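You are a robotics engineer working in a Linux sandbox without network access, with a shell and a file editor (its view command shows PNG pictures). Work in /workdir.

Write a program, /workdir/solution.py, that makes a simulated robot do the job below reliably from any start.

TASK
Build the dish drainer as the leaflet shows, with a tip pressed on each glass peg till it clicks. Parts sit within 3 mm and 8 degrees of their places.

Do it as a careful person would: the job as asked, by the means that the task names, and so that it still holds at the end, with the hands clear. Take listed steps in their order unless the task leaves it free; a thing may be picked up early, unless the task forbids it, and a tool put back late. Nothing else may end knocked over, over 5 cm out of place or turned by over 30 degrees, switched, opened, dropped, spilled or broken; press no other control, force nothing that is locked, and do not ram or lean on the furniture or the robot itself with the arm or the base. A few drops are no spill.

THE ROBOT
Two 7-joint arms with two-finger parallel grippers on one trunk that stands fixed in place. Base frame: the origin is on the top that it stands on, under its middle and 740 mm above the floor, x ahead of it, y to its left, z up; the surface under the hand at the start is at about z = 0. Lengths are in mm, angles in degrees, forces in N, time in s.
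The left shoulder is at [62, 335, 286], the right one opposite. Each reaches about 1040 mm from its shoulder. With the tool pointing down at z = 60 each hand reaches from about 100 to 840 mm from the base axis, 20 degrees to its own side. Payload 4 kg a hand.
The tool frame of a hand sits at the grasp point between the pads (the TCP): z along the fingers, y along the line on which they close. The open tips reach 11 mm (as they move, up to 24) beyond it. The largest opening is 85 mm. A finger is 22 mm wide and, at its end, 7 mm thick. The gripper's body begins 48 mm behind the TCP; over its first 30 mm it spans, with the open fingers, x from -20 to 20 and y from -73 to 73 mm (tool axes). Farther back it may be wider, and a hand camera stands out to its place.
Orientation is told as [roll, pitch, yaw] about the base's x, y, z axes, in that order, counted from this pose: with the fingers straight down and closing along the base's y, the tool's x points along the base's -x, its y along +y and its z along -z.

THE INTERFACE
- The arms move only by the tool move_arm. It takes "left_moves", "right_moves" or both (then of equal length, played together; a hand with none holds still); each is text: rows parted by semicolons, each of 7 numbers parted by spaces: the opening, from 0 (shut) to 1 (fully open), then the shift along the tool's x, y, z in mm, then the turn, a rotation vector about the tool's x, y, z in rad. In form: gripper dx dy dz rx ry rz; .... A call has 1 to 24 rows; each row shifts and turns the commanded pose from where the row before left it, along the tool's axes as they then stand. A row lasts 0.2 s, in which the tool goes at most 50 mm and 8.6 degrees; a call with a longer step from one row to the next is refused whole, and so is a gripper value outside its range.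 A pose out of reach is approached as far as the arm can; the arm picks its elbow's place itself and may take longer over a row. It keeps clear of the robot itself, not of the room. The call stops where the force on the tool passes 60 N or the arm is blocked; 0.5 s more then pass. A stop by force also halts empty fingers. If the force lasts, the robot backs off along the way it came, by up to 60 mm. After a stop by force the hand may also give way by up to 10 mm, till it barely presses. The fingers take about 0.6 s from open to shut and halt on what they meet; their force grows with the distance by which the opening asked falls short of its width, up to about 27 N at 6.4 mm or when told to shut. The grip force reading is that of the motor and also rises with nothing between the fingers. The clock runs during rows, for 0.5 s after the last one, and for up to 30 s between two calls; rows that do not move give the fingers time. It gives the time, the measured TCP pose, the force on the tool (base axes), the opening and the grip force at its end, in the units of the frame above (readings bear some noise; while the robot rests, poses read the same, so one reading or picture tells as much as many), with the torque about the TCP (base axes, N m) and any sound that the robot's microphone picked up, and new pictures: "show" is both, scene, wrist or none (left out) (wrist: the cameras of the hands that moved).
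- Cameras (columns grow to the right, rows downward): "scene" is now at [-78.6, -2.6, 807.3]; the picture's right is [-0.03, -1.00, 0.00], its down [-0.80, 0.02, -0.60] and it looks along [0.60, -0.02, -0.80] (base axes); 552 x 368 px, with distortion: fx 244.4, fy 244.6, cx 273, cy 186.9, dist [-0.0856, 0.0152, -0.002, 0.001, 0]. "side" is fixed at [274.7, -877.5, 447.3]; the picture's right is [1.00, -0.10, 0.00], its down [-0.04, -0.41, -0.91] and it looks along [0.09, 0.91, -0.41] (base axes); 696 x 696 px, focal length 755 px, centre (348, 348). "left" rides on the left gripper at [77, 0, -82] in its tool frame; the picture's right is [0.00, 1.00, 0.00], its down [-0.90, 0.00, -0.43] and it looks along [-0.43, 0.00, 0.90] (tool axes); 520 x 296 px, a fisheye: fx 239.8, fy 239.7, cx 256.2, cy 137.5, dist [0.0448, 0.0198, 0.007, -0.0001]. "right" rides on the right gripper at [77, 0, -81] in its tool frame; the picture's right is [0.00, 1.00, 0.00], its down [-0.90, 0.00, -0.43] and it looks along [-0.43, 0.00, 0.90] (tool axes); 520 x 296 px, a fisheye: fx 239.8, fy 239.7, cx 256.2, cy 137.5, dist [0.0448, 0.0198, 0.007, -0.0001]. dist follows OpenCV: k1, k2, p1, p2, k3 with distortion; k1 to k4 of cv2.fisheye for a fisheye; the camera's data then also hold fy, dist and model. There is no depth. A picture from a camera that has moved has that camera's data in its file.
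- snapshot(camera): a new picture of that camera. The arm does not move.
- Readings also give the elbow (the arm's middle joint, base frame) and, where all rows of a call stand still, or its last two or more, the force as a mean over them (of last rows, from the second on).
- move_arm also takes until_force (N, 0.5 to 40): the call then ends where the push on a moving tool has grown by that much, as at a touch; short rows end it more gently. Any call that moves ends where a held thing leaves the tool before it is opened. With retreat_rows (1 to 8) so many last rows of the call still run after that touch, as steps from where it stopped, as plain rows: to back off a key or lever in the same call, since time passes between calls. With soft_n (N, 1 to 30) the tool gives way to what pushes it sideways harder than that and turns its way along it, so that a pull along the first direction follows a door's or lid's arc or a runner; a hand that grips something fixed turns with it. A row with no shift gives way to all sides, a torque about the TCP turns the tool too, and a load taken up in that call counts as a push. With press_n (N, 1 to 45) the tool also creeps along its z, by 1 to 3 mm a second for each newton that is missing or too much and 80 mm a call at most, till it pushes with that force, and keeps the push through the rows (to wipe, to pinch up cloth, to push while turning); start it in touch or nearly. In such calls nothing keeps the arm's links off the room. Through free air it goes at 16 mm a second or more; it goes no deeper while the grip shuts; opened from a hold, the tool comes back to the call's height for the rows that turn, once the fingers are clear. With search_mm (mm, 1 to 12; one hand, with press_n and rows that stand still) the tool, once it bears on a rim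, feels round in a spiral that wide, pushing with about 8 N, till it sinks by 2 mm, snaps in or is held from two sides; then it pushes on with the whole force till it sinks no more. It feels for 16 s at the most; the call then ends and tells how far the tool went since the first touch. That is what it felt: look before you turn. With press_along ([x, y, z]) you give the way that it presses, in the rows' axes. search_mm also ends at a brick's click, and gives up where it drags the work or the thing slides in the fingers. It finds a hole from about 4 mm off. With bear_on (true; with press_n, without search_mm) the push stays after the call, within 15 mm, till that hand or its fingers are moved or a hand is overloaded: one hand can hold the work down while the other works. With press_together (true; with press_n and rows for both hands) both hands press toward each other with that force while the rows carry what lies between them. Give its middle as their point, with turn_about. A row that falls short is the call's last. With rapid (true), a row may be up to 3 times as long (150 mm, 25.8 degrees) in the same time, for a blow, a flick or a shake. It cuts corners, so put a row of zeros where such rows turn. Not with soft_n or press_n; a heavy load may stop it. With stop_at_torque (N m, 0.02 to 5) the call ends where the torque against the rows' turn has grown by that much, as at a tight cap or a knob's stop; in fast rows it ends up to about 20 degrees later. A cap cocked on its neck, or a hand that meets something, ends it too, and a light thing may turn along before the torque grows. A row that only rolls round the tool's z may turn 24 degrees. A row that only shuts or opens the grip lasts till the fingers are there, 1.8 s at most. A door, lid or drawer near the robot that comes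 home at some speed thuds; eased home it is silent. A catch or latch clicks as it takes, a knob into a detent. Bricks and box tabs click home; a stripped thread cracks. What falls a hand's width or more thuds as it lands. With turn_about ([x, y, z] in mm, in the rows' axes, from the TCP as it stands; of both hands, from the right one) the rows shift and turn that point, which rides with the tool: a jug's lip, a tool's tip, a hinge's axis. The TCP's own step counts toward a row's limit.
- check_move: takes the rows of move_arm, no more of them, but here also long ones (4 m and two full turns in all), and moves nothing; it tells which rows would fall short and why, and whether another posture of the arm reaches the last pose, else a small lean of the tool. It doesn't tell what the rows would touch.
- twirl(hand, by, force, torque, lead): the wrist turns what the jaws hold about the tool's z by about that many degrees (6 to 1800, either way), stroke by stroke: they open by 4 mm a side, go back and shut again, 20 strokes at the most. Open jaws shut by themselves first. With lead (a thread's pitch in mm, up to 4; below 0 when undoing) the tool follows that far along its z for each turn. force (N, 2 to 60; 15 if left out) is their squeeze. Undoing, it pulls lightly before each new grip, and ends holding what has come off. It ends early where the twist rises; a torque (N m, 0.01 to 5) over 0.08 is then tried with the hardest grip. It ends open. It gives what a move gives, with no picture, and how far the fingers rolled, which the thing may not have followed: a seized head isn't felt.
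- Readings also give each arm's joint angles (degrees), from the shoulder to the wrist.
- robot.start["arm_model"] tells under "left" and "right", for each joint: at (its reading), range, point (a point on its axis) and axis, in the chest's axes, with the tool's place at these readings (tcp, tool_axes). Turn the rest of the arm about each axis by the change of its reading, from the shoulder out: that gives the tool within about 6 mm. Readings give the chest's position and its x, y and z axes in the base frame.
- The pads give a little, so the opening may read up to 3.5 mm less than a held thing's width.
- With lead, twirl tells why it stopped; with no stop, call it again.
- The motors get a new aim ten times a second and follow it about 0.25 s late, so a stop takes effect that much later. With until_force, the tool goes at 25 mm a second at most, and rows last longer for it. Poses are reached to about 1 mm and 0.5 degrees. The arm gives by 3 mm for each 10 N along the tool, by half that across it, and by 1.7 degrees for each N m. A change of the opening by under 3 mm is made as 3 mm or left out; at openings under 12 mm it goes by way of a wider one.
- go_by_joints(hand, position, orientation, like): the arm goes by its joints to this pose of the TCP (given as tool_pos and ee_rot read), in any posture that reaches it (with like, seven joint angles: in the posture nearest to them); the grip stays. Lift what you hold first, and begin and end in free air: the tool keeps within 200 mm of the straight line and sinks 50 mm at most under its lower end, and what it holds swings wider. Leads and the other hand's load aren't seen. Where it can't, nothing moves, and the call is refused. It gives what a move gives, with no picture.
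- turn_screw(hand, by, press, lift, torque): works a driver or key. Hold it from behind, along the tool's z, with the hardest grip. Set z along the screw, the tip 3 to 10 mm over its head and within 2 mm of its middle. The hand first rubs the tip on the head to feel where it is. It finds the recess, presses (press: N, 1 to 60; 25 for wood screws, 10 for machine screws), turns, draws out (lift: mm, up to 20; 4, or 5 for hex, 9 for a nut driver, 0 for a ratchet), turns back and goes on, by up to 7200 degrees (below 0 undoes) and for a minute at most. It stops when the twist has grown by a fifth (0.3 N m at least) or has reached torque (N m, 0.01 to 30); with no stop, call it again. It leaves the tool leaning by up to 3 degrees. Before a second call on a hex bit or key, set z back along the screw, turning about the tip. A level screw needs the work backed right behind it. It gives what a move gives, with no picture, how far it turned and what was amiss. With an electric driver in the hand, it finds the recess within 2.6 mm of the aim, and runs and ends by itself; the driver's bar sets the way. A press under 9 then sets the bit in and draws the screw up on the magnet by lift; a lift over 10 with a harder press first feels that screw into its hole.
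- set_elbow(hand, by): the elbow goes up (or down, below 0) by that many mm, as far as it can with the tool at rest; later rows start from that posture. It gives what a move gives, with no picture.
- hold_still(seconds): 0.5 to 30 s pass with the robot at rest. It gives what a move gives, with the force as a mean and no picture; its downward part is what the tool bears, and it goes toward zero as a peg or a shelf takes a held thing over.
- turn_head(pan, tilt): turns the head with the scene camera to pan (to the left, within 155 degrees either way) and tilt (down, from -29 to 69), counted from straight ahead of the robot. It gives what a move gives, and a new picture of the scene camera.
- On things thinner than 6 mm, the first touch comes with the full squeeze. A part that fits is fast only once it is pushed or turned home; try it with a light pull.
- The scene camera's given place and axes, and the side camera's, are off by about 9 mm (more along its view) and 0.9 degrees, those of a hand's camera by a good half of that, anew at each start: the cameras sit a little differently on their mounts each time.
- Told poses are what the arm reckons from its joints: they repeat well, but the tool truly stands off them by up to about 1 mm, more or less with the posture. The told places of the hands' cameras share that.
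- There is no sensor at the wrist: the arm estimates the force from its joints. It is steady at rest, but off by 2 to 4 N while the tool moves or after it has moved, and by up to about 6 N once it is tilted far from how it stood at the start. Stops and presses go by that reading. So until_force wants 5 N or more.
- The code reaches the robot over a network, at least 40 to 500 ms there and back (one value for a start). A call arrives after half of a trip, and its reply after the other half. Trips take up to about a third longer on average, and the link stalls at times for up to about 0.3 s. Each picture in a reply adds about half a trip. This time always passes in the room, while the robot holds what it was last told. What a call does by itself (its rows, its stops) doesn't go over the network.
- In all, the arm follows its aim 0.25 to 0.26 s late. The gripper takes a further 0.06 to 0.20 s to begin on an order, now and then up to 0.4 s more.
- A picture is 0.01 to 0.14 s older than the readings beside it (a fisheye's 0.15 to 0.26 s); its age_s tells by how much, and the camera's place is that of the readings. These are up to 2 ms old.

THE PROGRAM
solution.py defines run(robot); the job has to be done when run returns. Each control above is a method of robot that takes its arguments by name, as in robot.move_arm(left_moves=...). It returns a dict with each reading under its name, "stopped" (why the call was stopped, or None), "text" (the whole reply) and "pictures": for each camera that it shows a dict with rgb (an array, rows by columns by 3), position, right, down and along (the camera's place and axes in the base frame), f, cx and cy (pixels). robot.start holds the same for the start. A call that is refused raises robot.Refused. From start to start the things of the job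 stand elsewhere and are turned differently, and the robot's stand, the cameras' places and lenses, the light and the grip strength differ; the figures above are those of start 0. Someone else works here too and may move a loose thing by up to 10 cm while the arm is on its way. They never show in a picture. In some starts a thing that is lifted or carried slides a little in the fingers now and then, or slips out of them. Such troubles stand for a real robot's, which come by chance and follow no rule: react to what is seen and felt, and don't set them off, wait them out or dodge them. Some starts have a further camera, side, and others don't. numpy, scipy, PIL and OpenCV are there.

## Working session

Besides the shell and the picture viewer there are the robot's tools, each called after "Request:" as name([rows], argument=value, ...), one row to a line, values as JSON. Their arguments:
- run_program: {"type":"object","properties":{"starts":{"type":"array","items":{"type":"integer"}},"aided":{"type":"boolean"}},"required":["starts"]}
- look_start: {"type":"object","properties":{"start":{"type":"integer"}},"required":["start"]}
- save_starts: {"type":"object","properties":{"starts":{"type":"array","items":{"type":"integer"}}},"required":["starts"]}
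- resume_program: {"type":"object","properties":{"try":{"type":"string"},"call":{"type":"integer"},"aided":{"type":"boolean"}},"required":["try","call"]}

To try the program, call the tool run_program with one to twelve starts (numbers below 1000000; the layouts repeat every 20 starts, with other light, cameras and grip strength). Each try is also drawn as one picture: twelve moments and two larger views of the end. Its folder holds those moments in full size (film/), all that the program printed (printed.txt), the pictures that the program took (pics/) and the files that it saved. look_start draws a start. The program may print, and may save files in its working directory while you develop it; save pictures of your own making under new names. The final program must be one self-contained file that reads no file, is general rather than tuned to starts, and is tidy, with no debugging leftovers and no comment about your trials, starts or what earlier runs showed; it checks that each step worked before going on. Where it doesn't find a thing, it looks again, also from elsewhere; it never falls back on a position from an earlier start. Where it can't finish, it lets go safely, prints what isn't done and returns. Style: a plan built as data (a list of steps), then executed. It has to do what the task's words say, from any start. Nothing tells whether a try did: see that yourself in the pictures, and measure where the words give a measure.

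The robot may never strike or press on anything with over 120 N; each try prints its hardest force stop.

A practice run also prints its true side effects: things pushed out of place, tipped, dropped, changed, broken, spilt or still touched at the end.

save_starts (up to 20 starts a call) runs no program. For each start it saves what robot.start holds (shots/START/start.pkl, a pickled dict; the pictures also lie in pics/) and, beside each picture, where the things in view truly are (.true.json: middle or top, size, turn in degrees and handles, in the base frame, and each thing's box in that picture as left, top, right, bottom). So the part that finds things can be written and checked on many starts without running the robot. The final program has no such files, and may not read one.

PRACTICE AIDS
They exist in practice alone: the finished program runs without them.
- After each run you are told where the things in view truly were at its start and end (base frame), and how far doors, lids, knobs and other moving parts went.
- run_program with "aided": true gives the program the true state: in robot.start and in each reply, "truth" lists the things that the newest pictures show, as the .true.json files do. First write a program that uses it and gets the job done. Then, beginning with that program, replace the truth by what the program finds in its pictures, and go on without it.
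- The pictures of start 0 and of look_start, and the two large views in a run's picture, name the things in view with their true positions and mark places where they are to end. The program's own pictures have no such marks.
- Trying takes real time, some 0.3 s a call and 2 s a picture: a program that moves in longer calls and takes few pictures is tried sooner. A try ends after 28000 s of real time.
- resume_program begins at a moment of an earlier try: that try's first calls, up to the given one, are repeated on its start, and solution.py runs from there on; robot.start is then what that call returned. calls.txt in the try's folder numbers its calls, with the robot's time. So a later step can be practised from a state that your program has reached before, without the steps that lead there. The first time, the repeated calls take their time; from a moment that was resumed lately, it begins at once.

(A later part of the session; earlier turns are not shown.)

Request:
run_program(starts=[111,113,105,117,116,102,47,54], aided=true)

```text
start 111: the program ran to its end; ended at 629 s after 289 calls; force stops 0; side effects: none; picture: runs/019_start111/film.png
truly, at the start (base frame, mm): bamboo rail middle [240.0, 324.0, 22.0], turned 82.0 degrees; bamboo rail middle [292.0, 308.0, 22.0], turned -90.0 degrees; plate hoop middle [415.0, 392.0, 60.0], turned -90.0 degrees; plate hoop middle [415.0, 358.0, 60.0], turned -90.0 degrees; plate hoop middle [415.0, 324.0, 60.0], turned -90.0 degrees; plate hoop middle [415.0, 290.0, 60.0], turned -90.0 degrees; plate hoop middle [415.0, 256.0, 60.0], turned -90.0 degrees; plate hoop middle [415.0, 222.0, 60.0], turned -90.0 degrees; glass peg middle [463.0, -190.0, 60.0], turned -90.0 degrees; glass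 peg middle [463.0, -237.0, 60.0], turned -90.0 degrees; glass peg middle [463.0, -284.0, 60.0], turned -90.0 degrees; glass peg middle [463.0, -331.0, 60.0], turned -90.0 degrees; glass peg middle [463.0, -378.0, 60.0], turned -90.0 degrees; cutlery pot middle [372.0, -240.0, 50.0], turned 148.0 degrees; pot divider middle [358.0, -335.0, 58.0], turned -90.0 degrees; peg tip middle [216.0, 96.0, 21.0], turned -9.0 degrees
truly, at the end (base frame, mm): bamboo rail middle [240.0, 324.0, 22.0], turned 82.0 degrees; bamboo rail middle [292.0, 308.0, 22.0], turned -90.0 degrees; plate hoop middle [415.0, 391.0, 60.0], turned -90.0 degrees; plate hoop middle [415.0, 357.0, 60.0], turned -90.0 degrees; plate hoop middle [415.0, 323.0, 60.0], turned -90.0 degrees; plate hoop middle [415.0, 289.0, 60.0], turned -90.0 degrees; plate hoop middle [415.0, 255.0, 60.0], turned -90.0 degrees; plate hoop middle [415.0, 221.0, 60.0], turned -90.0 degrees; glass peg middle [463.0, -190.0, 60.0], turned -90.0 degrees; glass peg middle [463.0, -237.0, 60.0], turned -90.0 degrees; glass peg middle [463.0, -284.0, 60.0], turned -90.0 degrees; glass peg middle [463.0, -331.0, 60.0], turned -90.0 degrees; glass peg middle [463.0, -378.0, 60.0], turned -90.0 degrees; cutlery pot middle [356.0, -102.0, 60.0], turned -90.0 degrees; pot divider middle [407.0, -333.0, 34.0], turned -90.0 degrees; peg tip middle [216.0, 96.0, 21.0], turned -9.0 degrees
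divider: the pot divider does not go in
divider: the pot divider does not go in
divider: no hand gets at a pot divider
divider: no hand gets at a pot divider
divider: no hand gets at a pot divider
divider: no hand gets at a pot divider
divider: no hand gets at a pot divider
divider: no hand gets at a pot divider

start 113: the program ran to its end; ended at 833 s after 386 calls; force stops 0; side effects: none; picture: runs/019_start113/film.png
truly, at the start (base frame, mm): bamboo rail middle [137.0, 161.0, 11.0], turned 88.0 degrees; bamboo rail middle [292.0, 258.0, 22.0], turned -90.0 degrees; plate hoop middle [415.0, 342.0, 60.0], turned -90.0 degrees; plate hoop middle [415.0, 308.0, 60.0], turned -90.0 degrees; plate hoop middle [415.0, 274.0, 60.0], turned -90.0 degrees; plate hoop middle [415.0, 240.0, 60.0], turned -90.0 degrees; plate hoop middle [415.0, 206.0, 60.0], turned -90.0 degrees; plate hoop middle [415.0, 172.0, 60.0], turned -90.0 degrees; glass peg middle [463.0, -240.0, 60.0], turned -90.0 degrees; glass peg middle [463.0, -287.0, 60.0], turned -90.0 degrees; glass peg middle [463.0, -334.0, 60.0], turned -90.0 degrees; glass peg middle [463.0, -381.0, 60.0], turned -90.0 degrees; glass peg middle [463.0, -428.0, 60.0], turned -90.0 degrees; cutlery pot middle [380.0, -287.0, 50.0], turned -45.0 degrees; pot divider middle [358.0, -385.0, 58.0], turned -90.0 degrees; peg tip middle [142.0, -320.0, 10.0], turned 95.0 degrees
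truly, at the end (base frame, mm): bamboo rail middle [137.0, 161.0, 11.0], turned 88.0 degrees; bamboo rail middle [292.0, 258.0, 22.0], turned -90.0 degrees; plate hoop middle [415.0, 341.0, 60.0], turned -90.0 degrees; plate hoop middle [415.0, 307.0, 60.0], turned -90.0 degrees; plate hoop middle [415.0, 273.0, 60.0], turned -90.0 degrees; plate hoop middle [415.0, 239.0, 60.0], turned -90.0 degrees; plate hoop middle [415.0, 205.0, 60.0], turned -90.0 degrees; plate hoop middle [415.0, 171.0, 60.0], turned -90.0 degrees; glass peg middle [463.0, -240.0, 60.0], turned -90.0 degrees; glass peg middle [463.0, -287.0, 60.0], turned -90.0 degrees; glass peg middle [463.0, -334.0, 60.0], turned -90.0 degrees; glass peg middle [463.0, -381.0, 60.0], turned -90.0 degrees; glass peg middle [463.0, -428.0, 60.0], turned -90.0 degrees; cutlery pot middle [355.0, -152.0, 60.0], turned -90.0 degrees; pot divider middle [355.0, -153.0, 72.0], turned -90.0 degrees; peg tip middle [142.0, -320.0, 10.0], turned 95.0 degrees
pot: things are not as they were last seen round the cutlery pot
divider: the pot divider does not go in

start 105: the program ran to its end; ended at 850 s after 420 calls; force stops 0; side effects: none; picture: runs/019_start105/film.png
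truly, at the start (base frame, mm): bamboo rail middle [141.0, 185.0, 18.0], turned 166.0 degrees; bamboo rail middle [292.0, 258.0, 22.0], turned -90.0 degrees; plate hoop middle [415.0, 342.0, 60.0], turned -90.0 degrees; plate hoop middle [415.0, 308.0, 60.0], turned -90.0 degrees; plate hoop middle [415.0, 274.0, 60.0], turned -90.0 degrees; plate hoop middle [415.0, 240.0, 60.0], turned -90.0 degrees; plate hoop middle [415.0, 206.0, 60.0], turned -90.0 degrees; plate hoop middle [415.0, 172.0, 60.0], turned -90.0 degrees; glass peg middle [463.0, -240.0, 60.0], turned -90.0 degrees; glass peg middle [463.0, -287.0, 60.0], turned -90.0 degrees; glass peg middle [463.0, -334.0, 60.0], turned -90.0 degrees; glass peg middle [463.0, -381.0, 60.0], turned -90.0 degrees; glass peg middle [463.0, -428.0, 60.0], turned -90.0 degrees; cutlery pot middle [358.0, -275.0, 50.0], turned -90.0 degrees; pot divider middle [358.0, -385.0, 58.0], turned -90.0 degrees; peg tip middle [199.0, -97.0, 8.0], turned -90.0 degrees
truly, at the end (base frame, mm): bamboo rail middle [140.0, 185.0, 18.0], turned 166.0 degrees; bamboo rail middle [292.0, 258.0, 22.0], turned -90.0 degrees; plate hoop middle [415.0, 341.0, 60.0], turned -90.0 degrees; plate hoop middle [415.0, 307.0, 60.0], turned -90.0 degrees; plate hoop middle [415.0, 273.0, 60.0], turned -90.0 degrees; plate hoop middle [415.0, 239.0, 60.0], turned -90.0 degrees; plate hoop middle [415.0, 205.0, 60.0], turned -90.0 degrees; plate hoop middle [415.0, 171.0, 60.0], turned -90.0 degrees; glass peg middle [463.0, -240.0, 60.0], turned -90.0 degrees; glass peg middle [463.0, -287.0, 60.0], turned -90.0 degrees; glass peg middle [463.0, -334.0, 60.0], turned -90.0 degrees; glass peg middle [463.0, -381.0, 60.0], turned -90.0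 degrees; glass peg middle [463.0, -428.0, 60.0], turned -90.0 degrees; cutlery pot middle [356.0, -152.0, 60.0], turned -90.0 degrees; pot divider middle [356.0, -152.0, 72.0], turned -90.0 degrees; peg tip middle [199.0, -97.0, 8.0], turned -90.0 degrees
divider: the pot divider does not go in
divider: the pot divider does not go in

start 117: the program ran to its end; ended at 522 s after 235 calls; force stops 0; side effects: none; picture: runs/019_start117/film.png
truly, at the start (base frame, mm): bamboo rail middle [172.0, 118.0, 17.0], turned 114.0 degrees; bamboo rail middle [304.0, 277.0, 22.0], turned -107.0 degrees; plate hoop middle [415.0, 242.0, 60.0], turned -90.0 degrees; plate hoop middle [415.0, 207.0, 60.0], turned -90.0 degrees; plate hoop middle [415.0, 173.0, 60.0], turned -90.0 degrees; plate hoop middle [415.0, 139.0, 60.0], turned -90.0 degrees; plate hoop middle [415.0, 105.0, 60.0], turned -90.0 degrees; plate hoop middle [415.0, 71.0, 60.0], turned -90.0 degrees; glass peg middle [463.0, -340.0, 60.0], turned -90.0 degrees; glass peg middle [463.0, -387.0, 60.0], turned -90.0 degrees; glass peg middle [463.0, -434.0, 60.0], turned -90.0 degrees; glass peg middle [463.0, -481.0, 60.0], turned -90.0 degrees; glass peg middle [463.0, -528.0, 60.0], turned -90.0 degrees; cutlery pot middle [387.0, -409.0, 50.0], turned 96.0 degrees; pot divider middle [358.0, -485.0, 58.0], turned -90.0 degrees; peg tip middle [158.0, -354.0, 10.0], turned -76.0 degrees
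truly, at the end (base frame, mm): bamboo rail middle [171.0, 118.0, 17.0], turned 114.0 degrees; bamboo rail middle [304.0, 278.0, 22.0], turned -107.0 degrees; plate hoop middle [415.0, 241.0, 60.0], turned -90.0 degrees; plate hoop middle [415.0, 207.0, 60.0], turned -90.0 degrees; plate hoop middle [415.0, 173.0, 60.0], turned -90.0 degrees; plate hoop middle [415.0, 139.0, 60.0], turned -90.0 degrees; plate hoop middle [415.0, 105.0, 60.0], turned -90.0 degrees; plate hoop middle [415.0, 71.0, 60.0], turned -90.0 degrees; glass peg middle [463.0, -340.0, 60.0], turned -90.0 degrees; glass peg middle [463.0, -387.0, 60.0], turned -90.0 degrees; glass peg middle [463.0, -434.0, 60.0], turned -90.0 degrees; glass peg middle [463.0, -481.0, 60.0], turned -90.0 degrees; glass peg middle [463.0, -528.0, 60.0], turned -90.0 degrees; cutlery pot middle [357.0, -253.0, 60.0], turned 90.0 degrees; pot divider middle [376.0, -489.0, 73.0], turned -92.0 degrees; peg tip middle [158.0, -354.0, 10.0], turned -76.0 degrees
divider: the pot divider does not go in
divider: the pot divider does not go in

start 116: the program ran to its end; ended at 1000 s after 546 calls; force stops 0; side effects: none; picture: runs/019_start116/film.png
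truly, at the start (base frame, mm): bamboo rail middle [177.0, 187.0, 11.0], turned 98.0 degrees; bamboo rail middle [287.0, 462.0, 22.0], turned -82.0 degrees; plate hoop middle [415.0, 442.0, 60.0], turned -90.0 degrees; plate hoop middle [415.0, 408.0, 60.0], turned -90.0 degrees; plate hoop middle [415.0, 374.0, 60.0], turned -90.0 degrees; plate hoop middle [415.0, 340.0, 60.0], turned -90.0 degrees; plate hoop middle [415.0, 306.0, 60.0], turned -90.0 degrees; plate hoop middle [415.0, 272.0, 60.0], turned -90.0 degrees; glass peg middle [463.0, -140.0, 60.0], turned -90.0 degrees; glass peg middle [463.0, -187.0, 60.0], turned -90.0 degrees; glass peg middle [463.0, -234.0, 60.0], turned -90.0 degrees; glass peg middle [463.0, -281.0, 60.0], turned -90.0 degrees; glass peg middle [463.0, -328.0, 60.0], turned -90.0 degrees; cutlery pot middle [317.0, -185.0, 50.0], turned -1.0 degrees; pot divider middle [358.0, -285.0, 58.0], turned -90.0 degrees; peg tip middle [179.0, -150.0, 10.0], turned -153.0 degrees
truly, at the end (base frame, mm): bamboo rail middle [177.0, 187.0, 11.0], turned 98.0 degrees; bamboo rail middle [287.0, 462.0, 22.0], turned -82.0 degrees; plate hoop middle [415.0, 441.0, 60.0], turned -90.0 degrees; plate hoop middle [415.0, 407.0, 60.0], turned -90.0 degrees; plate hoop middle [415.0, 373.0, 60.0], turned -90.0 degrees; plate hoop middle [415.0, 339.0, 60.0], turned -90.0 degrees; plate hoop middle [415.0, 305.0, 60.0], turned -90.0 degrees; plate hoop middle [415.0, 271.0, 60.0], turned -90.0 degrees; glass peg middle [463.0, -140.0, 60.0], turned -90.0 degrees; glass peg middle [463.0, -187.0, 60.0], turned -90.0 degrees; glass peg middle [463.0, -234.0, 60.0], turned -90.0 degrees; glass peg middle [463.0, -281.0, 60.0], turned -90.0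 degrees; glass peg middle [463.0, -328.0, 60.0], turned -90.0 degrees; cutlery pot middle [357.0, -52.0, 60.0], turned 90.0 degrees; pot divider middle [357.0, -52.0, 72.0], turned -90.0 degrees; peg tip middle [179.0, -150.0, 10.0], turned -153.0 degrees
divider: the pot divider is not seen seated
divider: the pot divider does not go in
divider: the pot divider does not go in

start 102: the program ran to its end; ended at 350 s after 127 calls; force stops 0; side effects: none; picture: runs/019_start102/film.png
truly, at the start (base frame, mm): bamboo rail middle [100.0, 199.0, 18.0], turned -12.0 degrees; bamboo rail middle [242.0, 308.0, 22.0], turned -90.0 degrees; plate hoop middle [365.0, 392.0, 60.0], turned -90.0 degrees; plate hoop middle [365.0, 358.0, 60.0], turned -90.0 degrees; plate hoop middle [365.0, 324.0, 60.0], turned -90.0 degrees; plate hoop middle [365.0, 290.0, 60.0], turned -90.0 degrees; plate hoop middle [365.0, 256.0, 60.0], turned -90.0 degrees; plate hoop middle [365.0, 222.0, 60.0], turned -90.0 degrees; glass peg middle [413.0, -190.0, 60.0], turned -90.0 degrees; glass peg middle [413.0, -237.0, 60.0], turned -90.0 degrees; glass peg middle [413.0, -284.0, 60.0], turned -90.0 degrees; glass peg middle [413.0, -331.0, 60.0], turned -90.0 degrees; glass peg middle [413.0, -378.0, 60.0], turned -90.0 degrees; cutlery pot middle [295.0, -221.0, 50.0], turned 177.0 degrees; pot divider middle [308.0, -335.0, 58.0], turned -90.0 degrees; peg tip middle [192.0, -14.0, 21.0], turned 66.0 degrees
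truly, at the end (base frame, mm): bamboo rail middle [100.0, 199.0, 18.0], turned -12.0 degrees; bamboo rail middle [242.0, 308.0, 22.0], turned -90.0 degrees; plate hoop middle [365.0, 392.0, 60.0], turned -90.0 degrees; plate hoop middle [365.0, 358.0, 60.0], turned -90.0 degrees; plate hoop middle [365.0, 324.0, 60.0], turned -90.0 degrees; plate hoop middle [365.0, 290.0, 60.0], turned -90.0 degrees; plate hoop middle [365.0, 256.0, 60.0], turned -90.0 degrees; plate hoop middle [365.0, 222.0, 60.0], turned -90.0 degrees; glass peg middle [416.0, -190.0, 60.0], turned -90.0 degrees; glass peg middle [413.0, -237.0, 60.0], turned -90.0 degrees; glass peg middle [413.0, -284.0, 60.0], turned -90.0 degrees; glass peg middle [413.0, -331.0, 60.0], turned -90.0 degrees; glass peg middle [413.0, -378.0, 60.0], turned -90.0 degrees; cutlery pot middle [305.0, -103.0, 60.0], turned -90.0 degrees; pot divider middle [361.0, -195.0, 25.0], turned -79.0 degrees; peg tip middle [192.0, -14.0, 21.0], turned 66.0 degrees
divider: the pot divider slipped out of the right hand
divider: no hand gets at a pot divider
divider: no hand gets at a pot divider
divider: no hand gets at a pot divider
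divider: no hand gets at a pot divider
divider: no hand gets at a pot divider
divider: things are not as they were last seen round the pot divider
divider: no hand gets at a pot divider

start 47: the program ran to its end; ended at 651 s after 269 calls; force stops 0; side effects: none; picture: runs/019_start47/film.png
truly, at the start (base frame, mm): bamboo rail middle [196.0, 384.0, 22.0], turned -84.0 degrees; bamboo rail middle [247.0, 433.0, 22.0], turned -89.0 degrees; plate hoop middle [365.0, 442.0, 60.0], turned -90.0 degrees; plate hoop middle [365.0, 407.0, 60.0], turned -90.0 degrees; plate hoop middle [365.0, 373.0, 60.0], turned -90.0 degrees; plate hoop middle [365.0, 339.0, 60.0], turned -90.0 degrees; plate hoop middle [365.0, 305.0, 60.0], turned -90.0 degrees; plate hoop middle [365.0, 271.0, 60.0], turned -90.0 degrees; glass peg middle [413.0, -140.0, 60.0], turned -90.0 degrees; glass peg middle [413.0, -187.0, 60.0], turned -90.0 degrees; glass peg middle [413.0, -234.0, 60.0], turned -90.0 degrees; glass peg middle [413.0, -281.0, 60.0], turned -90.0 degrees; glass peg middle [413.0, -328.0, 60.0], turned -90.0 degrees; cutlery pot middle [239.0, -378.0, 47.0], turned -35.0 degrees; pot divider middle [308.0, -285.0, 58.0], turned -90.0 degrees; peg tip middle [104.0, 143.0, 10.0], turned -47.0 degrees
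truly, at the end (base frame, mm): bamboo rail middle [196.0, 384.0, 22.0], turned -84.0 degrees; bamboo rail middle [247.0, 433.0, 22.0], turned -89.0 degrees; plate hoop middle [365.0, 441.0, 60.0], turned -90.0 degrees; plate hoop middle [365.0, 407.0, 60.0], turned -90.0 degrees; plate hoop middle [365.0, 373.0, 60.0], turned -90.0 degrees; plate hoop middle [365.0, 339.0, 60.0], turned -90.0 degrees; plate hoop middle [365.0, 305.0, 60.0], turned -90.0 degrees; plate hoop middle [365.0, 271.0, 60.0], turned -90.0 degrees; glass peg middle [413.0, -140.0, 60.0], turned -90.0 degrees; glass peg middle [413.0, -187.0, 60.0], turned -90.0 degrees; glass peg middle [413.0, -234.0, 60.0], turned -90.0 degrees; glass peg middle [413.0, -281.0, 60.0], turned -90.0 degrees; glass peg middle [413.0, -328.0, 60.0], turned -90.0 degrees; cutlery pot middle [305.0, -51.0, 60.0], turned -90.0 degrees; pot divider middle [305.0, -51.0, 72.0], turned -90.0 degrees; peg tip middle [104.0, 143.0, 10.0], turned -47.0 degrees

start 54: the program ran to its end; ended at 560 s after 265 calls; force stops 0; side effects: none; picture: runs/019_start54/film.png
truly, at the start (base frame, mm): bamboo rail middle [154.0, 579.0, 17.0], turned -50.0 degrees; bamboo rail middle [299.0, 643.0, 22.0], turned 104.0 degrees; plate hoop middle [415.0, 642.0, 60.0], turned -90.0 degrees; plate hoop middle [415.0, 608.0, 60.0], turned -90.0 degrees; plate hoop middle [415.0, 574.0, 60.0], turned -90.0 degrees; plate hoop middle [415.0, 540.0, 60.0], turned -90.0 degrees; plate hoop middle [415.0, 506.0, 60.0], turned -90.0 degrees; plate hoop middle [415.0, 472.0, 60.0], turned -90.0 degrees; glass peg middle [463.0, 60.0, 60.0], turned -90.0 degrees; glass peg middle [463.0, 13.0, 60.0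], turned -90.0 degrees; glass peg middle [463.0, -34.0, 60.0], turned -90.0 degrees; glass peg middle [463.0, -81.0, 60.0], turned -90.0 degrees; glass peg middle [463.0, -128.0, 60.0], turned -90.0 degrees; cutlery pot middle [387.0, 18.0, 50.0], turned 72.0 degrees; pot divider middle [358.0, -85.0, 58.0], turned -90.0 degrees; peg tip middle [174.0, 172.0, 10.0], turned 117.0 degrees
truly, at the end (base frame, mm): bamboo rail middle [154.0, 579.0, 17.0], turned -49.0 degrees; bamboo rail middle [299.0, 643.0, 22.0], turned 104.0 degrees; plate hoop middle [415.0, 642.0, 60.0], turned -90.0 degrees; plate hoop middle [415.0, 608.0, 60.0], turned -90.0 degrees; plate hoop middle [415.0, 574.0, 60.0], turned -90.0 degrees; plate hoop middle [415.0, 540.0, 60.0], turned -90.0 degrees; plate hoop middle [415.0, 506.0, 60.0], turned -90.0 degrees; plate hoop middle [415.0, 472.0, 60.0], turned -90.0 degrees; glass peg middle [463.0, 60.0, 60.0], turned -90.0 degrees; glass peg middle [463.0, 13.0, 60.0], turned -90.0 degrees; glass peg middle [463.0, -34.0, 60.0], turned -90.0 degrees; glass peg middle [463.0, -81.0, 60.0], turned -90.0 degrees; glass peg middle [463.0, -128.0, 60.0], turned -90.0 degrees; cutlery pot middle [355.0, 149.0, 60.0], turned 90.0 degrees; pot divider middle [355.0, 149.0, 72.0], turned -90.0 degrees; peg tip middle [174.0, 172.0, 10.0], turned 117.0 degrees
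```

```bash
cd /workdir; for d in runs/019*; do echo $d; grep RESULT $d/log.txt | sed 's/.*RESULT //; s/, / /g; s/True//' | cut -c1-110 | tr '\n' '|'; echo; done
```

```text
runs/019_start102
T [] False|
runs/019_start105
B [1.1 -1.3 1.4 1.2 1.5 1.4 1.3 0.8 1.1 0.8 0.8 0.8 0.6 -0.5 -1.1 6.0 5.7] |T [5.8] |E [-2.6 -1.6 -0.4 -0.3 -0.1 -0.8 -0.4 -0.6 -0.3 -0.4 -0.3 -0.7 -0.2 -0.6 -0.5 -2.6 -2.7 5.7 -1.5 -1.8 -0.6 -0.|B [5.9] |T [6.1] |B [6.4] |T [6.0] |
runs/019_start111
B [-0.9 -2.6 1.3 1.1 1.3 6.0] |T [6.7] |E [-2.1 -2.4 -0.3 -0.4 1.5 -0.5 -0.5 -0.4 -0.2 -0.3 0.5 -0.4 1.3 -0.7 -0.5 -1.4 -1.8 -0.6 -0.5 -0.4 -0.9 -0.8 |
runs/019_start113
B [6.5] |T [0.0 -0.2 -0.1 -2.1 -0.1 6.0] |E [-1.6 -0.7 -0.5 -0.2 -0.2 0.2 -0.3 -0.4 -0.2 0.4 -0.2 0.3 0.9 0.1 0.7 5.9 0.5 0.5 -1.0 -1.4 -0.3 -1.4 -1.5 -|B [0.6 -1.5 1.9 2.2] |T [5.6] |B [5.9] |T [6.0] |E [5.9] |
runs/019_start116
T [5.9] |B [5.3] |E [5.4 -0.6 -0.5 -0.4 -0.4 -0.7 -0.6 -0.4 -0.2 -0.2 -0.6 -0.4 -0.6 -0.1 -0.6 -0.7 0.2 -0.4 -0.3 0.1 0.0 -0.1 5|B [5.7] |T [5.8] |B [5.8] |E [-0.8 -0.9 -0.5 -0.7 -0.6 -0.4 -0.3 -0.5 -0.2 -0.3 -0.6 -0.2 1.8 -0.3 -0.3 -1.3 -1.0 0.1 0.2 0.2 0.1 6.1 -0.|
runs/019_start117
B [1.8 -1.1 6.5] |T [-0.7 -0.7 -0.3 -0.6 -0.1 -0.5 -0.3 -0.2 -0.0 -2.2 -0.2 -2.7 -0.0 -0.6 -0.5 -3.0 -3.1 -0.7 -0.5 -0.3 -0.5 -0|
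runs/019_start47
B [0.3 -1.8 6.5] |T [-0.5 -0.7 5.9] |E [5.6] |B [6.4] |T [6.1] |B [6.4] |T [6.3] |E [-1.2 0.2 5.7] |B [6.2] |
runs/019_start54
T [0.2 0.1 0.6 0.3 6.4] |B [5.6] |E [1.1 -0.1 6.2] |B [6.0] |T [6.3] |B [6.5] |E [5.9] |T [6.1] |B [6.2] |
```

```bash
cd /workdir; ls; ls runs | tail -20; wc -l src/*; cat mk.sh; cat exp/div.py
```

```text
ba.py
bak
big1.pkl
big2.pkl
crop.py
dev.py
dl.sh
e1.py
e16.py
e17.py
e18.py
e19.py
e20.py
e21.py
e22.py
ed.py
exp
lg.sh
m1.pkl
meas.py
mk.sh
mont.py
o1.txt
o2.txt
orth.py
pg.py
pics
pk.py
rp.py
runs
shots
show.py
solution.py
src
start0
stat.py
sv.py
t20.py
t21.py
t22.py
t23.py
t24.py
t25.py
t26.py
t27.py
t28.py
t30.py
t31.py
t32.py
t33.py
t34.py
t35.py
t36.py
t37.py
t38.py
t39.py
t40.py
t41.py
t42.py
t43.py
t44.py
t45.py
t46.py
t47.py
tiphyp.pkl
tipset.pkl
tipset.py
tl.sh
top.log
tr.py
v
zv.py
018_start102
018_start105
018_start106
018_start109
018_start111
018_start112
018_start113
018_start115
018_start116
018_start117
018_start118
018_start119
019_start102
019_start105
019_start111
019_start113
019_start116
019_start117
019_start47
019_start54
   220 src/a_geometry.py
   103 src/b_models.py
    94 src/b_parts.py
    16 src/b_plan.py
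   192 src/c_vision.py
   231 src/d_arm.py
   512 src/e_scene.py
   186 src/f_paths.py
   192 src/g_looking.py
    99 src/h_choosing.py
   243 src/i_handling.py
   139 src/j_job.py
   105 src/z_dev.py
  2332 total
#!/bin/bash
# mk.sh [extra files]: builds solution.py with the development hooks
cd /workdir; for f in src/[a-y]_*.py; do cat $f; echo; echo; done > solution.py; cat src/z_dev.py "$@" >> solution.py; python3 -c "
import time;t=time.time();exec(compile(open('solution.py').read(),'s','exec'));_print('ok',round(time.time()-t,2),[(k.name,len(k.grasps),len(k.hull),len(k.skin)) for k in KINDS])"

# ---- divider test
_ALL=list(DIVIDER.grasps); _V=dict(name='E',pecks=[])
_held=Part.held.__func__
def _h(cls,kind,T,grasp,play=1):
    p=_held(cls,kind,T,grasp,play)
    if kind is DIVIDER and _V['name']=='T' and play<=1: p.chain[0].spread[4]=np.radians(0.4)
    return p
Part.held=classmethod(_h)
PECKS[:]=[(0,0),(0,0),(1.2,0),(-1.2,0),(0,1.2),(0,-1.2),(1.2,1.2),(-1.2,-1.2),(1.2,-1.2),(-1.2,1.2),(2.4,0),(-2.4,0),(0,2.4),(0,-2.4)]
_peck=peck
def peck(arm,goal,depth,into):
    r=_peck(arm,goal,depth,into); _V['pecks'].append(round(float(r),1)); return r
def _run(robot):
    b=Builder(robot); b.lookout.search=lambda *a,_s=b.lookout.search,**k:_s(*a,**dict(k,limit=0 if b.scene.loose(POT) else 3)); b.lookout.prepare()
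    SL={s.name:s for s in PLAN}; b.scene.lost_near=None; b.carry_out(SL['pot']); slot=SL['divider']
    order='BTEBTBTEB' if _START%2 else 'TBEBTBETB'
    for v in order:
        _V.update(name=v,pecks=[]); DIVIDER.grasps=[g for g in _ALL if abs(g.width-(35.2 if v=='B' else 11.7))<1]
        b.carry_out(slot); part=b.scene.fitted('divider'); say('RESULT',v,_V['pecks'],bool(part))
        if not part or b.rig.reading['time']>800: break
        part.slot=None; part.home=False; part.chain=Part.in_stand(DIVIDER,part.T).chain
    b.finish()
```

```bash
cd /workdir; cat src/b_parts.py src/b_plan.py
```

```text
# ---------------------------------------------------------------- how each part can lie and be held

# T: the tool in the part's frame; play: degrees by which the part may stand askew about the tool's x.
Grasp = namedtuple("Grasp", "T width opening cost play")
STEEP = (0, 15, -15, 30, -30, 45, -45)
SLANTED = (45, -45, 55, -55)
CROSSWISE = (90, -90, 70, -70, 110, -110)
OVERTURNED = (135, -135)


def pinches(point, closing, width, spare, pasts, tilts=STEEP, sides=(0,), approach=-Z, cost=0.0, play=0.4):
    """Grasps with this point between the pads, the fingers' ends so far past it and their middle beside it."""
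    grasps = []
    for tilt, past, side in itertools.product(tilts, pasts, sides):
        z = carry(turn(closing, tilt), approach)
        T = pose(point, np.column_stack([np.cross(closing, z), closing, z])) @ shift(side, 0, past - finger_end(width))
        price = cost + 0.02 * min(abs(tilt), 60) + 0.02 * abs(side) + 0.5 * (1 - (past + 1) / (max(pasts) + 1))
        grasps.append(Grasp(T, width, min(width + spare, FULL_OPENING), price, play))
    return grasps


def thinned(points, cell):
    return points[np.unique(np.round(points / cell), axis=0, return_index=True)[1]]


def edge_points(model):
    return thinned(np.vstack([model.outline(1e4 * eye, 5e-4)[0] for eye in (*np.eye(3), *-np.eye(3))]), 1.5)


class Kind:
    """A sort of part. Its rests are the ways it can lie, the handiest first; it may be set down in the first few."""

    def __init__(self, name, count, model, colour, turns, rests, handy, grasps):
        self.name, self.count, self.model, self.colour = name, count, model, colour
        self.symmetries = [turn(Z, 360 * k / turns) for k in range(turns)]
        self.round = turns > 2
        self.hull, self.tinted = edge_points(model), edge_points(model.only((model.colour == colour).all(1)))
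        self.middle = (self.hull.min(0) + self.hull.max(0)) / 2
        self.foot = self.hull[self.hull[:, 2] < 1]
        self.size = np.linalg.norm(np.ptp(self.hull, axis=0))
        self.skin = balls_round(thinned(self.hull, 14), 3)
        self.rests = [rest @ shift(*-self.middle) for rest in rests]
        self.handy = self.rests[:handy]
        self.grasps = [grasp for grasp in sorted(grasps, key=lambda grasp: grasp.cost)
                       if ball_gap(balls_at(grasp.T, hand_balls(grasp.width)[1]), model) > 0]

    def nearest(self, T, like):
        """Of the poses that look the same as this one, the nearest to another."""
        if self.round:
            return pose(T[:3, 3], axes_along(T[:3, 2], like[:3, 0]))
        return min((T @ symmetry for symmetry in self.symmetries), key=lambda S: gap_between(S, like)[1])


UPRIGHT, UPSIDE_DOWN = np.eye(4), turn(Y, 180)

PEG = Kind("glass peg", 5, PEG_MODEL, BAMBOO, 12, [UPRIGHT, turn(Y, 90)], 2,
           pinches((0, 0, 70), Y, 11.7, 16, (28, 20, 12), tilts=(0, 15, -15, 30, -30))
           + pinches((0, 0, 65), Y, 11.7, 16, (3,), tilts=SLANTED, sides=(-8, 8))
           + pinches((0, 0, 50), Y, 11.7, 16, (3,), tilts=CROSSWISE[:2]))
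TIP = Kind("peg tip", 5, TIP_MODEL, TEAL, 12, [UPRIGHT, turn(Y, 90), UPSIDE_DOWN], 3,
           pinches((0, 0, 8), Y, 16.8, 14, (5.5, 3, 1), tilts=(0, 15, -15, 30, -30))
           + pinches((0, 0, 12.5), Y, 16.8, 14, (2, 0.5), tilts=SLANTED, sides=(-2.9, 2.9))
           + pinches((0, 0, 5), Y, 16.8, 14, (2,), tilts=OVERTURNED, sides=(-4.5, 4.5))
           + pinches((0, 0, 8), Y, 16.8, 14, (4,), tilts=CROSSWISE + (180, 160, -160))
           + pinches((0, 0, 9), Y, 16.8, 7, (3,), tilts=STEEP[:5] + (90, -90, 180), sides=(0, -5, 5), cost=0.8)
           + pinches((0, 0, 12.5), Y, 16.8, 7, (1.5,), tilts=SLANTED[:2], sides=(-2.9, 2.9), cost=0.8)
           + [grasp for closing in (Z, -Z)
              for grasp in pinches((0, 0, 10.1), closing, 20.3, 8, (5,), (0,), (0, -5, 5), approach=X, cost=2.2)])
RAIL = Kind("bamboo rail", 2, RAIL_MODEL, BAMBOO, 2, [UPRIGHT, turn(X, 90), turn(Y, 90), UPSIDE_DOWN], 2,
            [grasp for y in (-15, 15, 45, -45, 75, -75)
             for grasp in pinches((0, y, 12), X, 24.2, 10, (7, 3, 0), cost=0.01 * abs(y + 15))]
            + [grasp for closing, approach, width in ((X, Z, 24.2), (Z, X, 22), (-Z, X, 22)) for y in (-55, 55)
               for grasp in pinches((0, y, 11), closing, width, 14, (2,), SLANTED, approach=approach, cost=1)])
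# A hoop that lies flat is taken by a leg, best with the camera on the side of its feet (tilts below zero).
HOOP = Kind("plate hoop", 6, HOOP_MODEL, TEAL, 2, [turn(X, 90), UPRIGHT], 1,
            pinches((0, 0, HOOP_BAR), Y, 12, 8, (8, 5), tilts=(0, -15, -30), play=2.5)
            + pinches((0, 0, HOOP_BAR), Y, 12, 8, (8,), tilts=(15, 30), cost=1, play=2.5)
            + [grasp for x, z, tilt in itertools.product((-50, 50), (68, 45), SLANTED) for grasp in
               pinches((x, 0, z), X, 4.6, 14, (1,), (tilt,), (-9, 9, -4, 4),
                       cost=2 - z / 68 + 1.5 * (tilt > 0), play=2)]
            + [grasp for x, z in itertools.product((-50, 50), (45, 68, 22)) for grasp in
               pinches((x, 0, z), X, 4.6, 14, (1,), CROSSWISE, cost=1.5, play=2)]
            + [grasp for lean in (20, -20, 45, -45, 70, -70, 90, -90, 110, -110) for grasp in
               pinches((0, 0, HOOP_BAR), carry(turn(X, lean), Y), 12, 10, (4,), (0, 20, -20),
                       approach=carry(turn(X, lean), -Z), cost=1, play=2.5)])
POT = Kind("cutlery pot", 1, POT_MODEL, TEAL, 2, [UPRIGHT, turn(X, 90), turn(Y, 90), UPSIDE_DOWN], 3,
           pinches((0, 0, 64), Y, 56, 16, (12, 5), tilts=STEEP + OVERTURNED)
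           + [grasp for s in (-1, 1) for grasp in pinches((s * 43.75, 0, 70), X, 2.5, 16, (8, 4), cost=1.2)])
DIVIDER = Kind("pot divider", 1, DIVIDER_MODEL, CREAM, 2, [turn(Y, 90), turn(X, 90), UPRIGHT], 2,
               pinches((0, 0, 86), X, 11.7, 14, (7, 4), tilts=STEEP + SLANTED[2:])
               + pinches((0, 0, 86), Y, 35.2, 12, (3, 1), tilts=STEEP + SLANTED[2:], sides=(0, -8, 8), cost=1)
               + pinches((0, 0, 40), Y, 48.4, 12, (1,), tilts=CROSSWISE[:2], cost=1)
               + pinches((0, 0, 40), X, 3.7, 14, (5,), tilts=CROSSWISE[:2], cost=1))
KINDS = [PEG, TIP, RAIL, HOOP, POT, DIVIDER]
# ---------------------------------------------------------------- the plan, in the leaflet's order

# place: the part's pose in the kit's frame; depth: how far it goes in; hosts: the steps whose parts take it.
Slot = namedtuple("Slot", "name kind place depth hosts clicks", defaults=((), False))

SEATED, STAND_DEPTH = 2.5, 19
STANDS = {PEG: PEG_STANDS, HOOP: HOOP_STANDS, DIVIDER: [DIVIDER_STAND]}
PLAN = (
    [Slot(f"peg {k + 1}", PEG, shift(x, y, TRAY_FLOOR), 21) for k, (x, y) in enumerate(SOCKETS)]
    + [Slot(f"tip {k + 1}", TIP, shift(x, y, TRAY_FLOOR + 88.4), 9.2, (f"peg {k + 1}",), clicks=True)
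       for k, (x, y) in enumerate(SOCKETS)]
    + [Slot(f"rail {k + 1}", RAIL, shift(x, RAIL_Y, TRAY_FLOOR), 14) for k, x in enumerate(RAIL_XS)]
    + [Slot(f"hoop {k + 1}", HOOP, shift(np.mean(RAIL_XS), RAIL_Y + y, TRAY_FLOOR), 22, ("rail 1", "rail 2"))
       for k, y in enumerate(HOOP_HOLES)]
    + [Slot("pot", POT, shift(*POT_XY, TRAY_FLOOR), 13.4),
       Slot("divider", DIVIDER, shift(*POT_XY, TRAY_FLOOR + 4), 72, ("pot",))])
```

```bash
cd /workdir; cat src/i_handling.py
```

```text
# ---------------------------------------------------------------- taking, fitting and releasing

TOUCH = 7
# Spots round its aim, across and along the fingers' closing line, at which a part is tried in turn.
PECKS = [(0, 0), (0, 0), (1.2, 0), (-1.2, 0), (0, 1.2), (0, -1.2), (2.4, 0), (-2.4, 0), (0, 2.4), (0, -2.4)]
# A tip between the fingers looks this much farther from the camera than it is.
TIP_LEAD = 1.0
# How a part may have slid in the fingers: mm downward, and mm by which its far end has swung.
SLIDES = [(0, 0), (5, 0), (10, 0), (0, 6), (0, -6), (0, 13), (0, -13)]


def beside(arm, goal, across, along):
    closing = unit(arm.T[:3, 1] * (1, 1, 0))
    return shift(*across * np.cross(closing, Z) + along * closing) @ goal


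def poised(arm, goal, height):
    """The tool's pose that holds its load so high over a goal. A slight tilt is left as it is."""
    now = arm.aim @ arm.load.T
    T = arm.load.kind.nearest(goal, now) @ shift(z=height)
    if gap_between(now, T)[1] < min(0.7, 55 / arm.load.kind.size):
        T[:3, :3] = now[:3, :3]
    return T @ inverse(arm.load.T)


def height_over(arm, goal):
    return carry(inverse(goal) @ arm.T, arm.load.T[:3, 3])[2]


def lower(arm, goal, height, step, force=TOUCH):
    """Lowers the load toward a height over its goal till it bears. Returns the height that it gets to."""
    arm.glide(poised(arm, goal, height), step=step, until_force=force)
    arm.check_load()
    return height_over(arm, goal)


def peck(arm, goal, depth, into):
    """Feels gently how far the load starts into a slot of this depth."""
    height = lower(arm, goal, depth + 3, 1.2)
    return depth - (height if height > depth + 4.5 else lower(arm, goal, depth - into, 1))


def hook(arm, goal, depth, into):
    """Dips one corner of the pot into its fence, draws it into the fence's corner and rights it there.
    Returns how far it then is in."""
    def tool(aside, height, lean):
        corner = POT.hull.min(0)
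        T = goal @ shift(*corner + (aside, aside, height)) @ turn(X, 6 * lean) @ turn(Y, -4 * lean) @ shift(*-corner)
        return POT.nearest(T, arm.aim @ arm.load.T) @ inverse(arm.load.T)

    arm.glide(tool(3, depth + 4, 1), step=4)
    if not arm.glide(tool(3, depth - 3.5, 1), step=1.5, until_force=TOUCH):
        arm.glide(tool(-1.5, depth - 3.5, 1), tool(-1.5, depth - 3.5, 0.5), tool(-1.5, depth - 3.5, 0), step=1.5)
        arm.glide(tool(-1, depth - into - 2, 0), step=1, until_force=TOUCH)
    arm.check_load()
    return depth - height_over(arm, goal)


def lift(arm, goal, height):
    """Takes the load straight up to a height over its goal."""
    arm.glide(raised(arm.aim, max(height - height_over(arm, goal), 0) + slack(arm)), step=4)
    arm.check_load()


def slack(arm):
    """How far the arm has given under its push."""
    return 0.3 * max(arm.push - 2, 0)


def press(arm, seat, limit):
    """Pushes the tool down toward a pose till a click, in stages aimed anew, since the arm gives sideways."""
    for _ in range(14):
        if arm.clicked or arm.push > limit or arm.T[2, 3] < seat[2, 3] - 5:
            return
        arm.glide(pose([*seat[:2, 3], arm.aim[2, 3] - 2], arm.aim[:3, :3]), step=1)
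        arm.check_load()


class Handler:
    def __init__(self, rig, scene, mover):
        self.rig, self.scene, self.mover = rig, scene, mover

    def take(self, job):
        """Picks a part up, if a last look shows it as it was."""
        arm, kind, grasp, planned = job.pick.arm, job.part.kind, job.grasp, job.part.T
        self.scene.misses.append(job.pick.path[1][0])
        self.mover.set_fingers(arm, grasp.opening)
        self.mover.go(job.pick)
        self.scene.update(arm.look(), job.part)
        part = next((part for part in self.scene.loose(kind) if part.lies_at(planned, 6, 12)), None)
        lost = self.scene.lost_near
        if part is None or lost is not None and np.linalg.norm(lost - part.middle) < 150:
            raise Setback(f"things are not as they were last seen round the {kind.name}")
        T = kind.nearest(part.T, planned) @ inverse(planned) @ job.pick.path[1][0]
        stopped = arm.glide(backed(T, 14), until_force=9) or arm.glide(T, step=2, until_force=9)
        stopped = stopped or gap_between(arm.T, T)[0] > 3
        if not stopped:
            arm.grip(0)
        if stopped or not -4.5 < arm.opening - grasp.width < 2:
            arm.grip(grasp.opening)
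            arm.glide(backed(T, STANDOFF), step=10)
            part.lead, part.inspected = 0, False
            raise Setback(f"the fingers missed the {kind.name}")
        self.scene.misses.pop()
        self.scene.parts.remove(part)
        along_pads = from_twist(twist_of(inverse(arm.T) @ T) * (1, 0, 1, 0, 1, 0))
        arm.load = Part.held(kind, along_pads @ inverse(grasp.T), grasp)
        arm.job, arm.held_width, arm.clicked = job._replace(part=part), arm.opening, False
        self.mover.expect(arm, arm.glide(raised(arm.aim, LIFT), step=8))

    def align(self, arm, hosts=()):
        """Sets right, by one picture, where the tool, its load and the parts that are to take the load are.
        Returns the share of the load's edges that the picture confirms."""
        view, load = arm.look(), arm.load
        arm.check_load()
        self.scene.locate(view, hosts)
        arm.adopt(view)

        def try_out(part, reaches):
            view.robot[-1] = Body(part.kind.model, view.chain[:1] + part.chain)
            return agreement(fit([self.scene.sight(view, view.robot[-1:])], part.chain[:1], reaches, 2.0), 1.2), part

        before = load.T
        best = try_out(load, (6, 3, 2))
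        if best[0] < (0.3 if load.kind is TIP else PRESENT):
            pinch, down = shift(z=finger_end(arm.opening) - 10), arm.T[2, :3] * (-1, 0, -1)
            slid = [shift(*mm * down) @ pinch @ turn(Y, 110 * swing / load.kind.size) @ inverse(pinch) @ before
                    for mm, swing in SLIDES if not (swing and load.kind is TIP)]
            other = max((try_out(Part.held(load.kind, T, arm.job.grasp, 4), (8, 5, 3, 2)) for T in slid),
                        key=lambda tried: tried[0])
            best = other if other[0] > max(best[0] + 0.15, 0.55) else best
        arm.load = best[1]
        return best[0]

    def gauge(self, arm, slot):
        """Touches the load on the rim of its slot. That tells what a picture cannot: how far from the camera it is.
        Returns the spot if, instead, a hoop has found its holes there."""
        goal = beside(arm, self.scene.goal(slot), 0, 3.5)
        sunk = peck(arm, goal, slot.depth, 9)
        if sunk > 7.5 and slot.kind is HOOP:
            return goal
        if sunk > 7.5:
            raise Setback(f"the {slot.kind.name} did not touch where it should")
        sight = arm.load.T[:3, 3] - arm.mount.T[:3, 3]
        arm.load = Part.held(slot.kind, shift(*sight * sunk / (arm.T[2, :3] @ sight)) @ arm.load.T, arm.job.grasp, 0.6)
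        return None

    def bring_in(self, arm, slot):
        """Starts the load into its slot and, unless it is a push fit, lowers it to its seat. Returns that seat."""
        hosts = [self.scene.fitted(name) for name in slot.hosts]
        self.align(arm, hosts)
        lower(arm, self.scene.goal(slot), slot.depth + 7, 2)
        start = hook if slot.kind is POT else peck
        for attempt, (across, along) in enumerate(PECKS):
            self.align(arm, hosts)
            if attempt == (0 if slot.clicks else 1):
                goal = self.gauge(arm, slot)
                if goal is not None and self.sink(arm, goal, hosts):
                    return goal
                lift(arm, self.scene.goal(slot), slot.depth + 5)
                self.align(arm, hosts)
            goal = beside(arm, self.scene.goal(slot), across + TIP_LEAD * slot.clicks, along)
            if start(arm, goal, slot.depth, 6) > 2 and (slot.clicks or self.sink(arm, goal, hosts)):
                return goal
            lift(arm, goal, slot.depth + 5)
        raise Setback(f"the {slot.kind.name} does not go in")

    def sink(self, arm, goal, hosts):
        """Lowers a load that has entered its slot on to its seat."""
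        for force in (9, 12):
            if lower(arm, goal, -6, 1.5, force) > SEATED - 1:
                self.align(arm, hosts)
            if height_over(arm, goal) < SEATED:
                return True
        return False

    def insert(self, place, slot):
        """Fits the part in hand into its slot and lets go. Returns the part."""
        arm = place.arm
        self.mover.go(place)
        goal = self.bring_in(arm, slot)
        if slot.clicks:
            press(arm, poised(arm, goal, 0), 26)
            if not arm.clicked and (self.align(arm) < 0.5 or height_over(arm, goal) < -SEATED
                                    or not Part(slot.kind, [Frame(arm.T @ arm.load.T)]).lies_at(goal, slot.depth, 12)):
                raise Setback(f"the {slot.kind.name} has not taken")
        part = Part.in_slot(slot, self.scene.goal(slot) @ shift(z=0 if arm.clicked else max(height_over(arm, goal), 0)))
        part.fast = arm.clicked or not slot.clicks
        self.let_go(arm, part)
        return part

    def let_go(self, arm, part):
        """Takes the push off, opens and backs away from what is now this part of the scene."""
        arm.glide(raised(arm.aim, slack(arm)), step=2)
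        self.scene.parts.append(part)
        arm.load = None
        arm.grip(arm.job.grasp.opening)
        self.mover.expect(arm, arm.glide(backed(arm.aim, RETREAT), step=12))

    def press_home(self, part):
        """Presses a tip that sits on its peg home with the ends of shut fingers. Returns the arm that did."""
        top = (0, 0, part.kind.hull[:, 2].max() + finger_end(0))
        poses = [shift(*carry(self.scene.goal(part.slot), top)) @ turn(Z, yaw) @ HAND_DOWN for yaw in range(0, 360, 30)]
        options = [Option([(raised(T, 35), 0), (T, 0)], 0) for T in poses]
        reach = next(iter(self.mover.reaches(roomy(options, self.scene.obstacles(without=[part]), -1))), None)
        if reach is None:
            raise Setback(f"no hand gets at {part.slot.name}")
        arm = reach.arm
        self.mover.set_fingers(arm, 0)
        self.mover.go(reach)
        view, arm.clicked = arm.look(), False
        self.scene.locate(view, [self.scene.fitted(name) for name in part.slot.hosts])
        arm.adopt(view)
        seat = pose(carry(self.scene.goal(part.slot), top), arm.aim[:3, :3])
        arm.glide(raised(seat, 14), seat, step=(4, 1), until_force=TOUCH)
        press(arm, seat, 28)
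        part.fast = arm.clicked or arm.push > 24 and abs(arm.T[2, 3] - seat[2, 3]) < 1.5
        self.mover.expect(arm, arm.glide(raised(seat, RETREAT), step=12))
        return arm

    def set_down(self, place):
        """Sets the part in hand down at the end of a path and lets go."""
        arm, kind = place.arm, place.arm.load.kind
        goal = place.path[1][0] @ arm.load.T
        self.mover.go(place)
        self.align(arm)
        T = goal @ inverse(arm.load.T)
        arm.glide(raised(T, 8), raised(T, -10), step=(3, 1), until_force=6)
        arm.check_load()
        self.let_go(arm, Part.lying(kind, goal))

    def put_back(self, place, stand):
        """Returns the part in hand to a vacant stand."""
        self.mover.go(place)
        self.bring_in(place.arm, Slot("stand", stand.kind, inverse(self.scene.kit.T) @ stand.T, STAND_DEPTH))
        self.let_go(place.arm, stand)

    def abandon(self, arm):
        """Lowers the part in hand on to whatever is under it and lets go."""
        arm.glide(raised(arm.aim, -400), step=3, until_force=TOUCH)
        part = Part.lying(arm.load.kind, arm.T @ arm.load.T)
        self.let_go(arm, part)
        self.scene.forget(part)
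```

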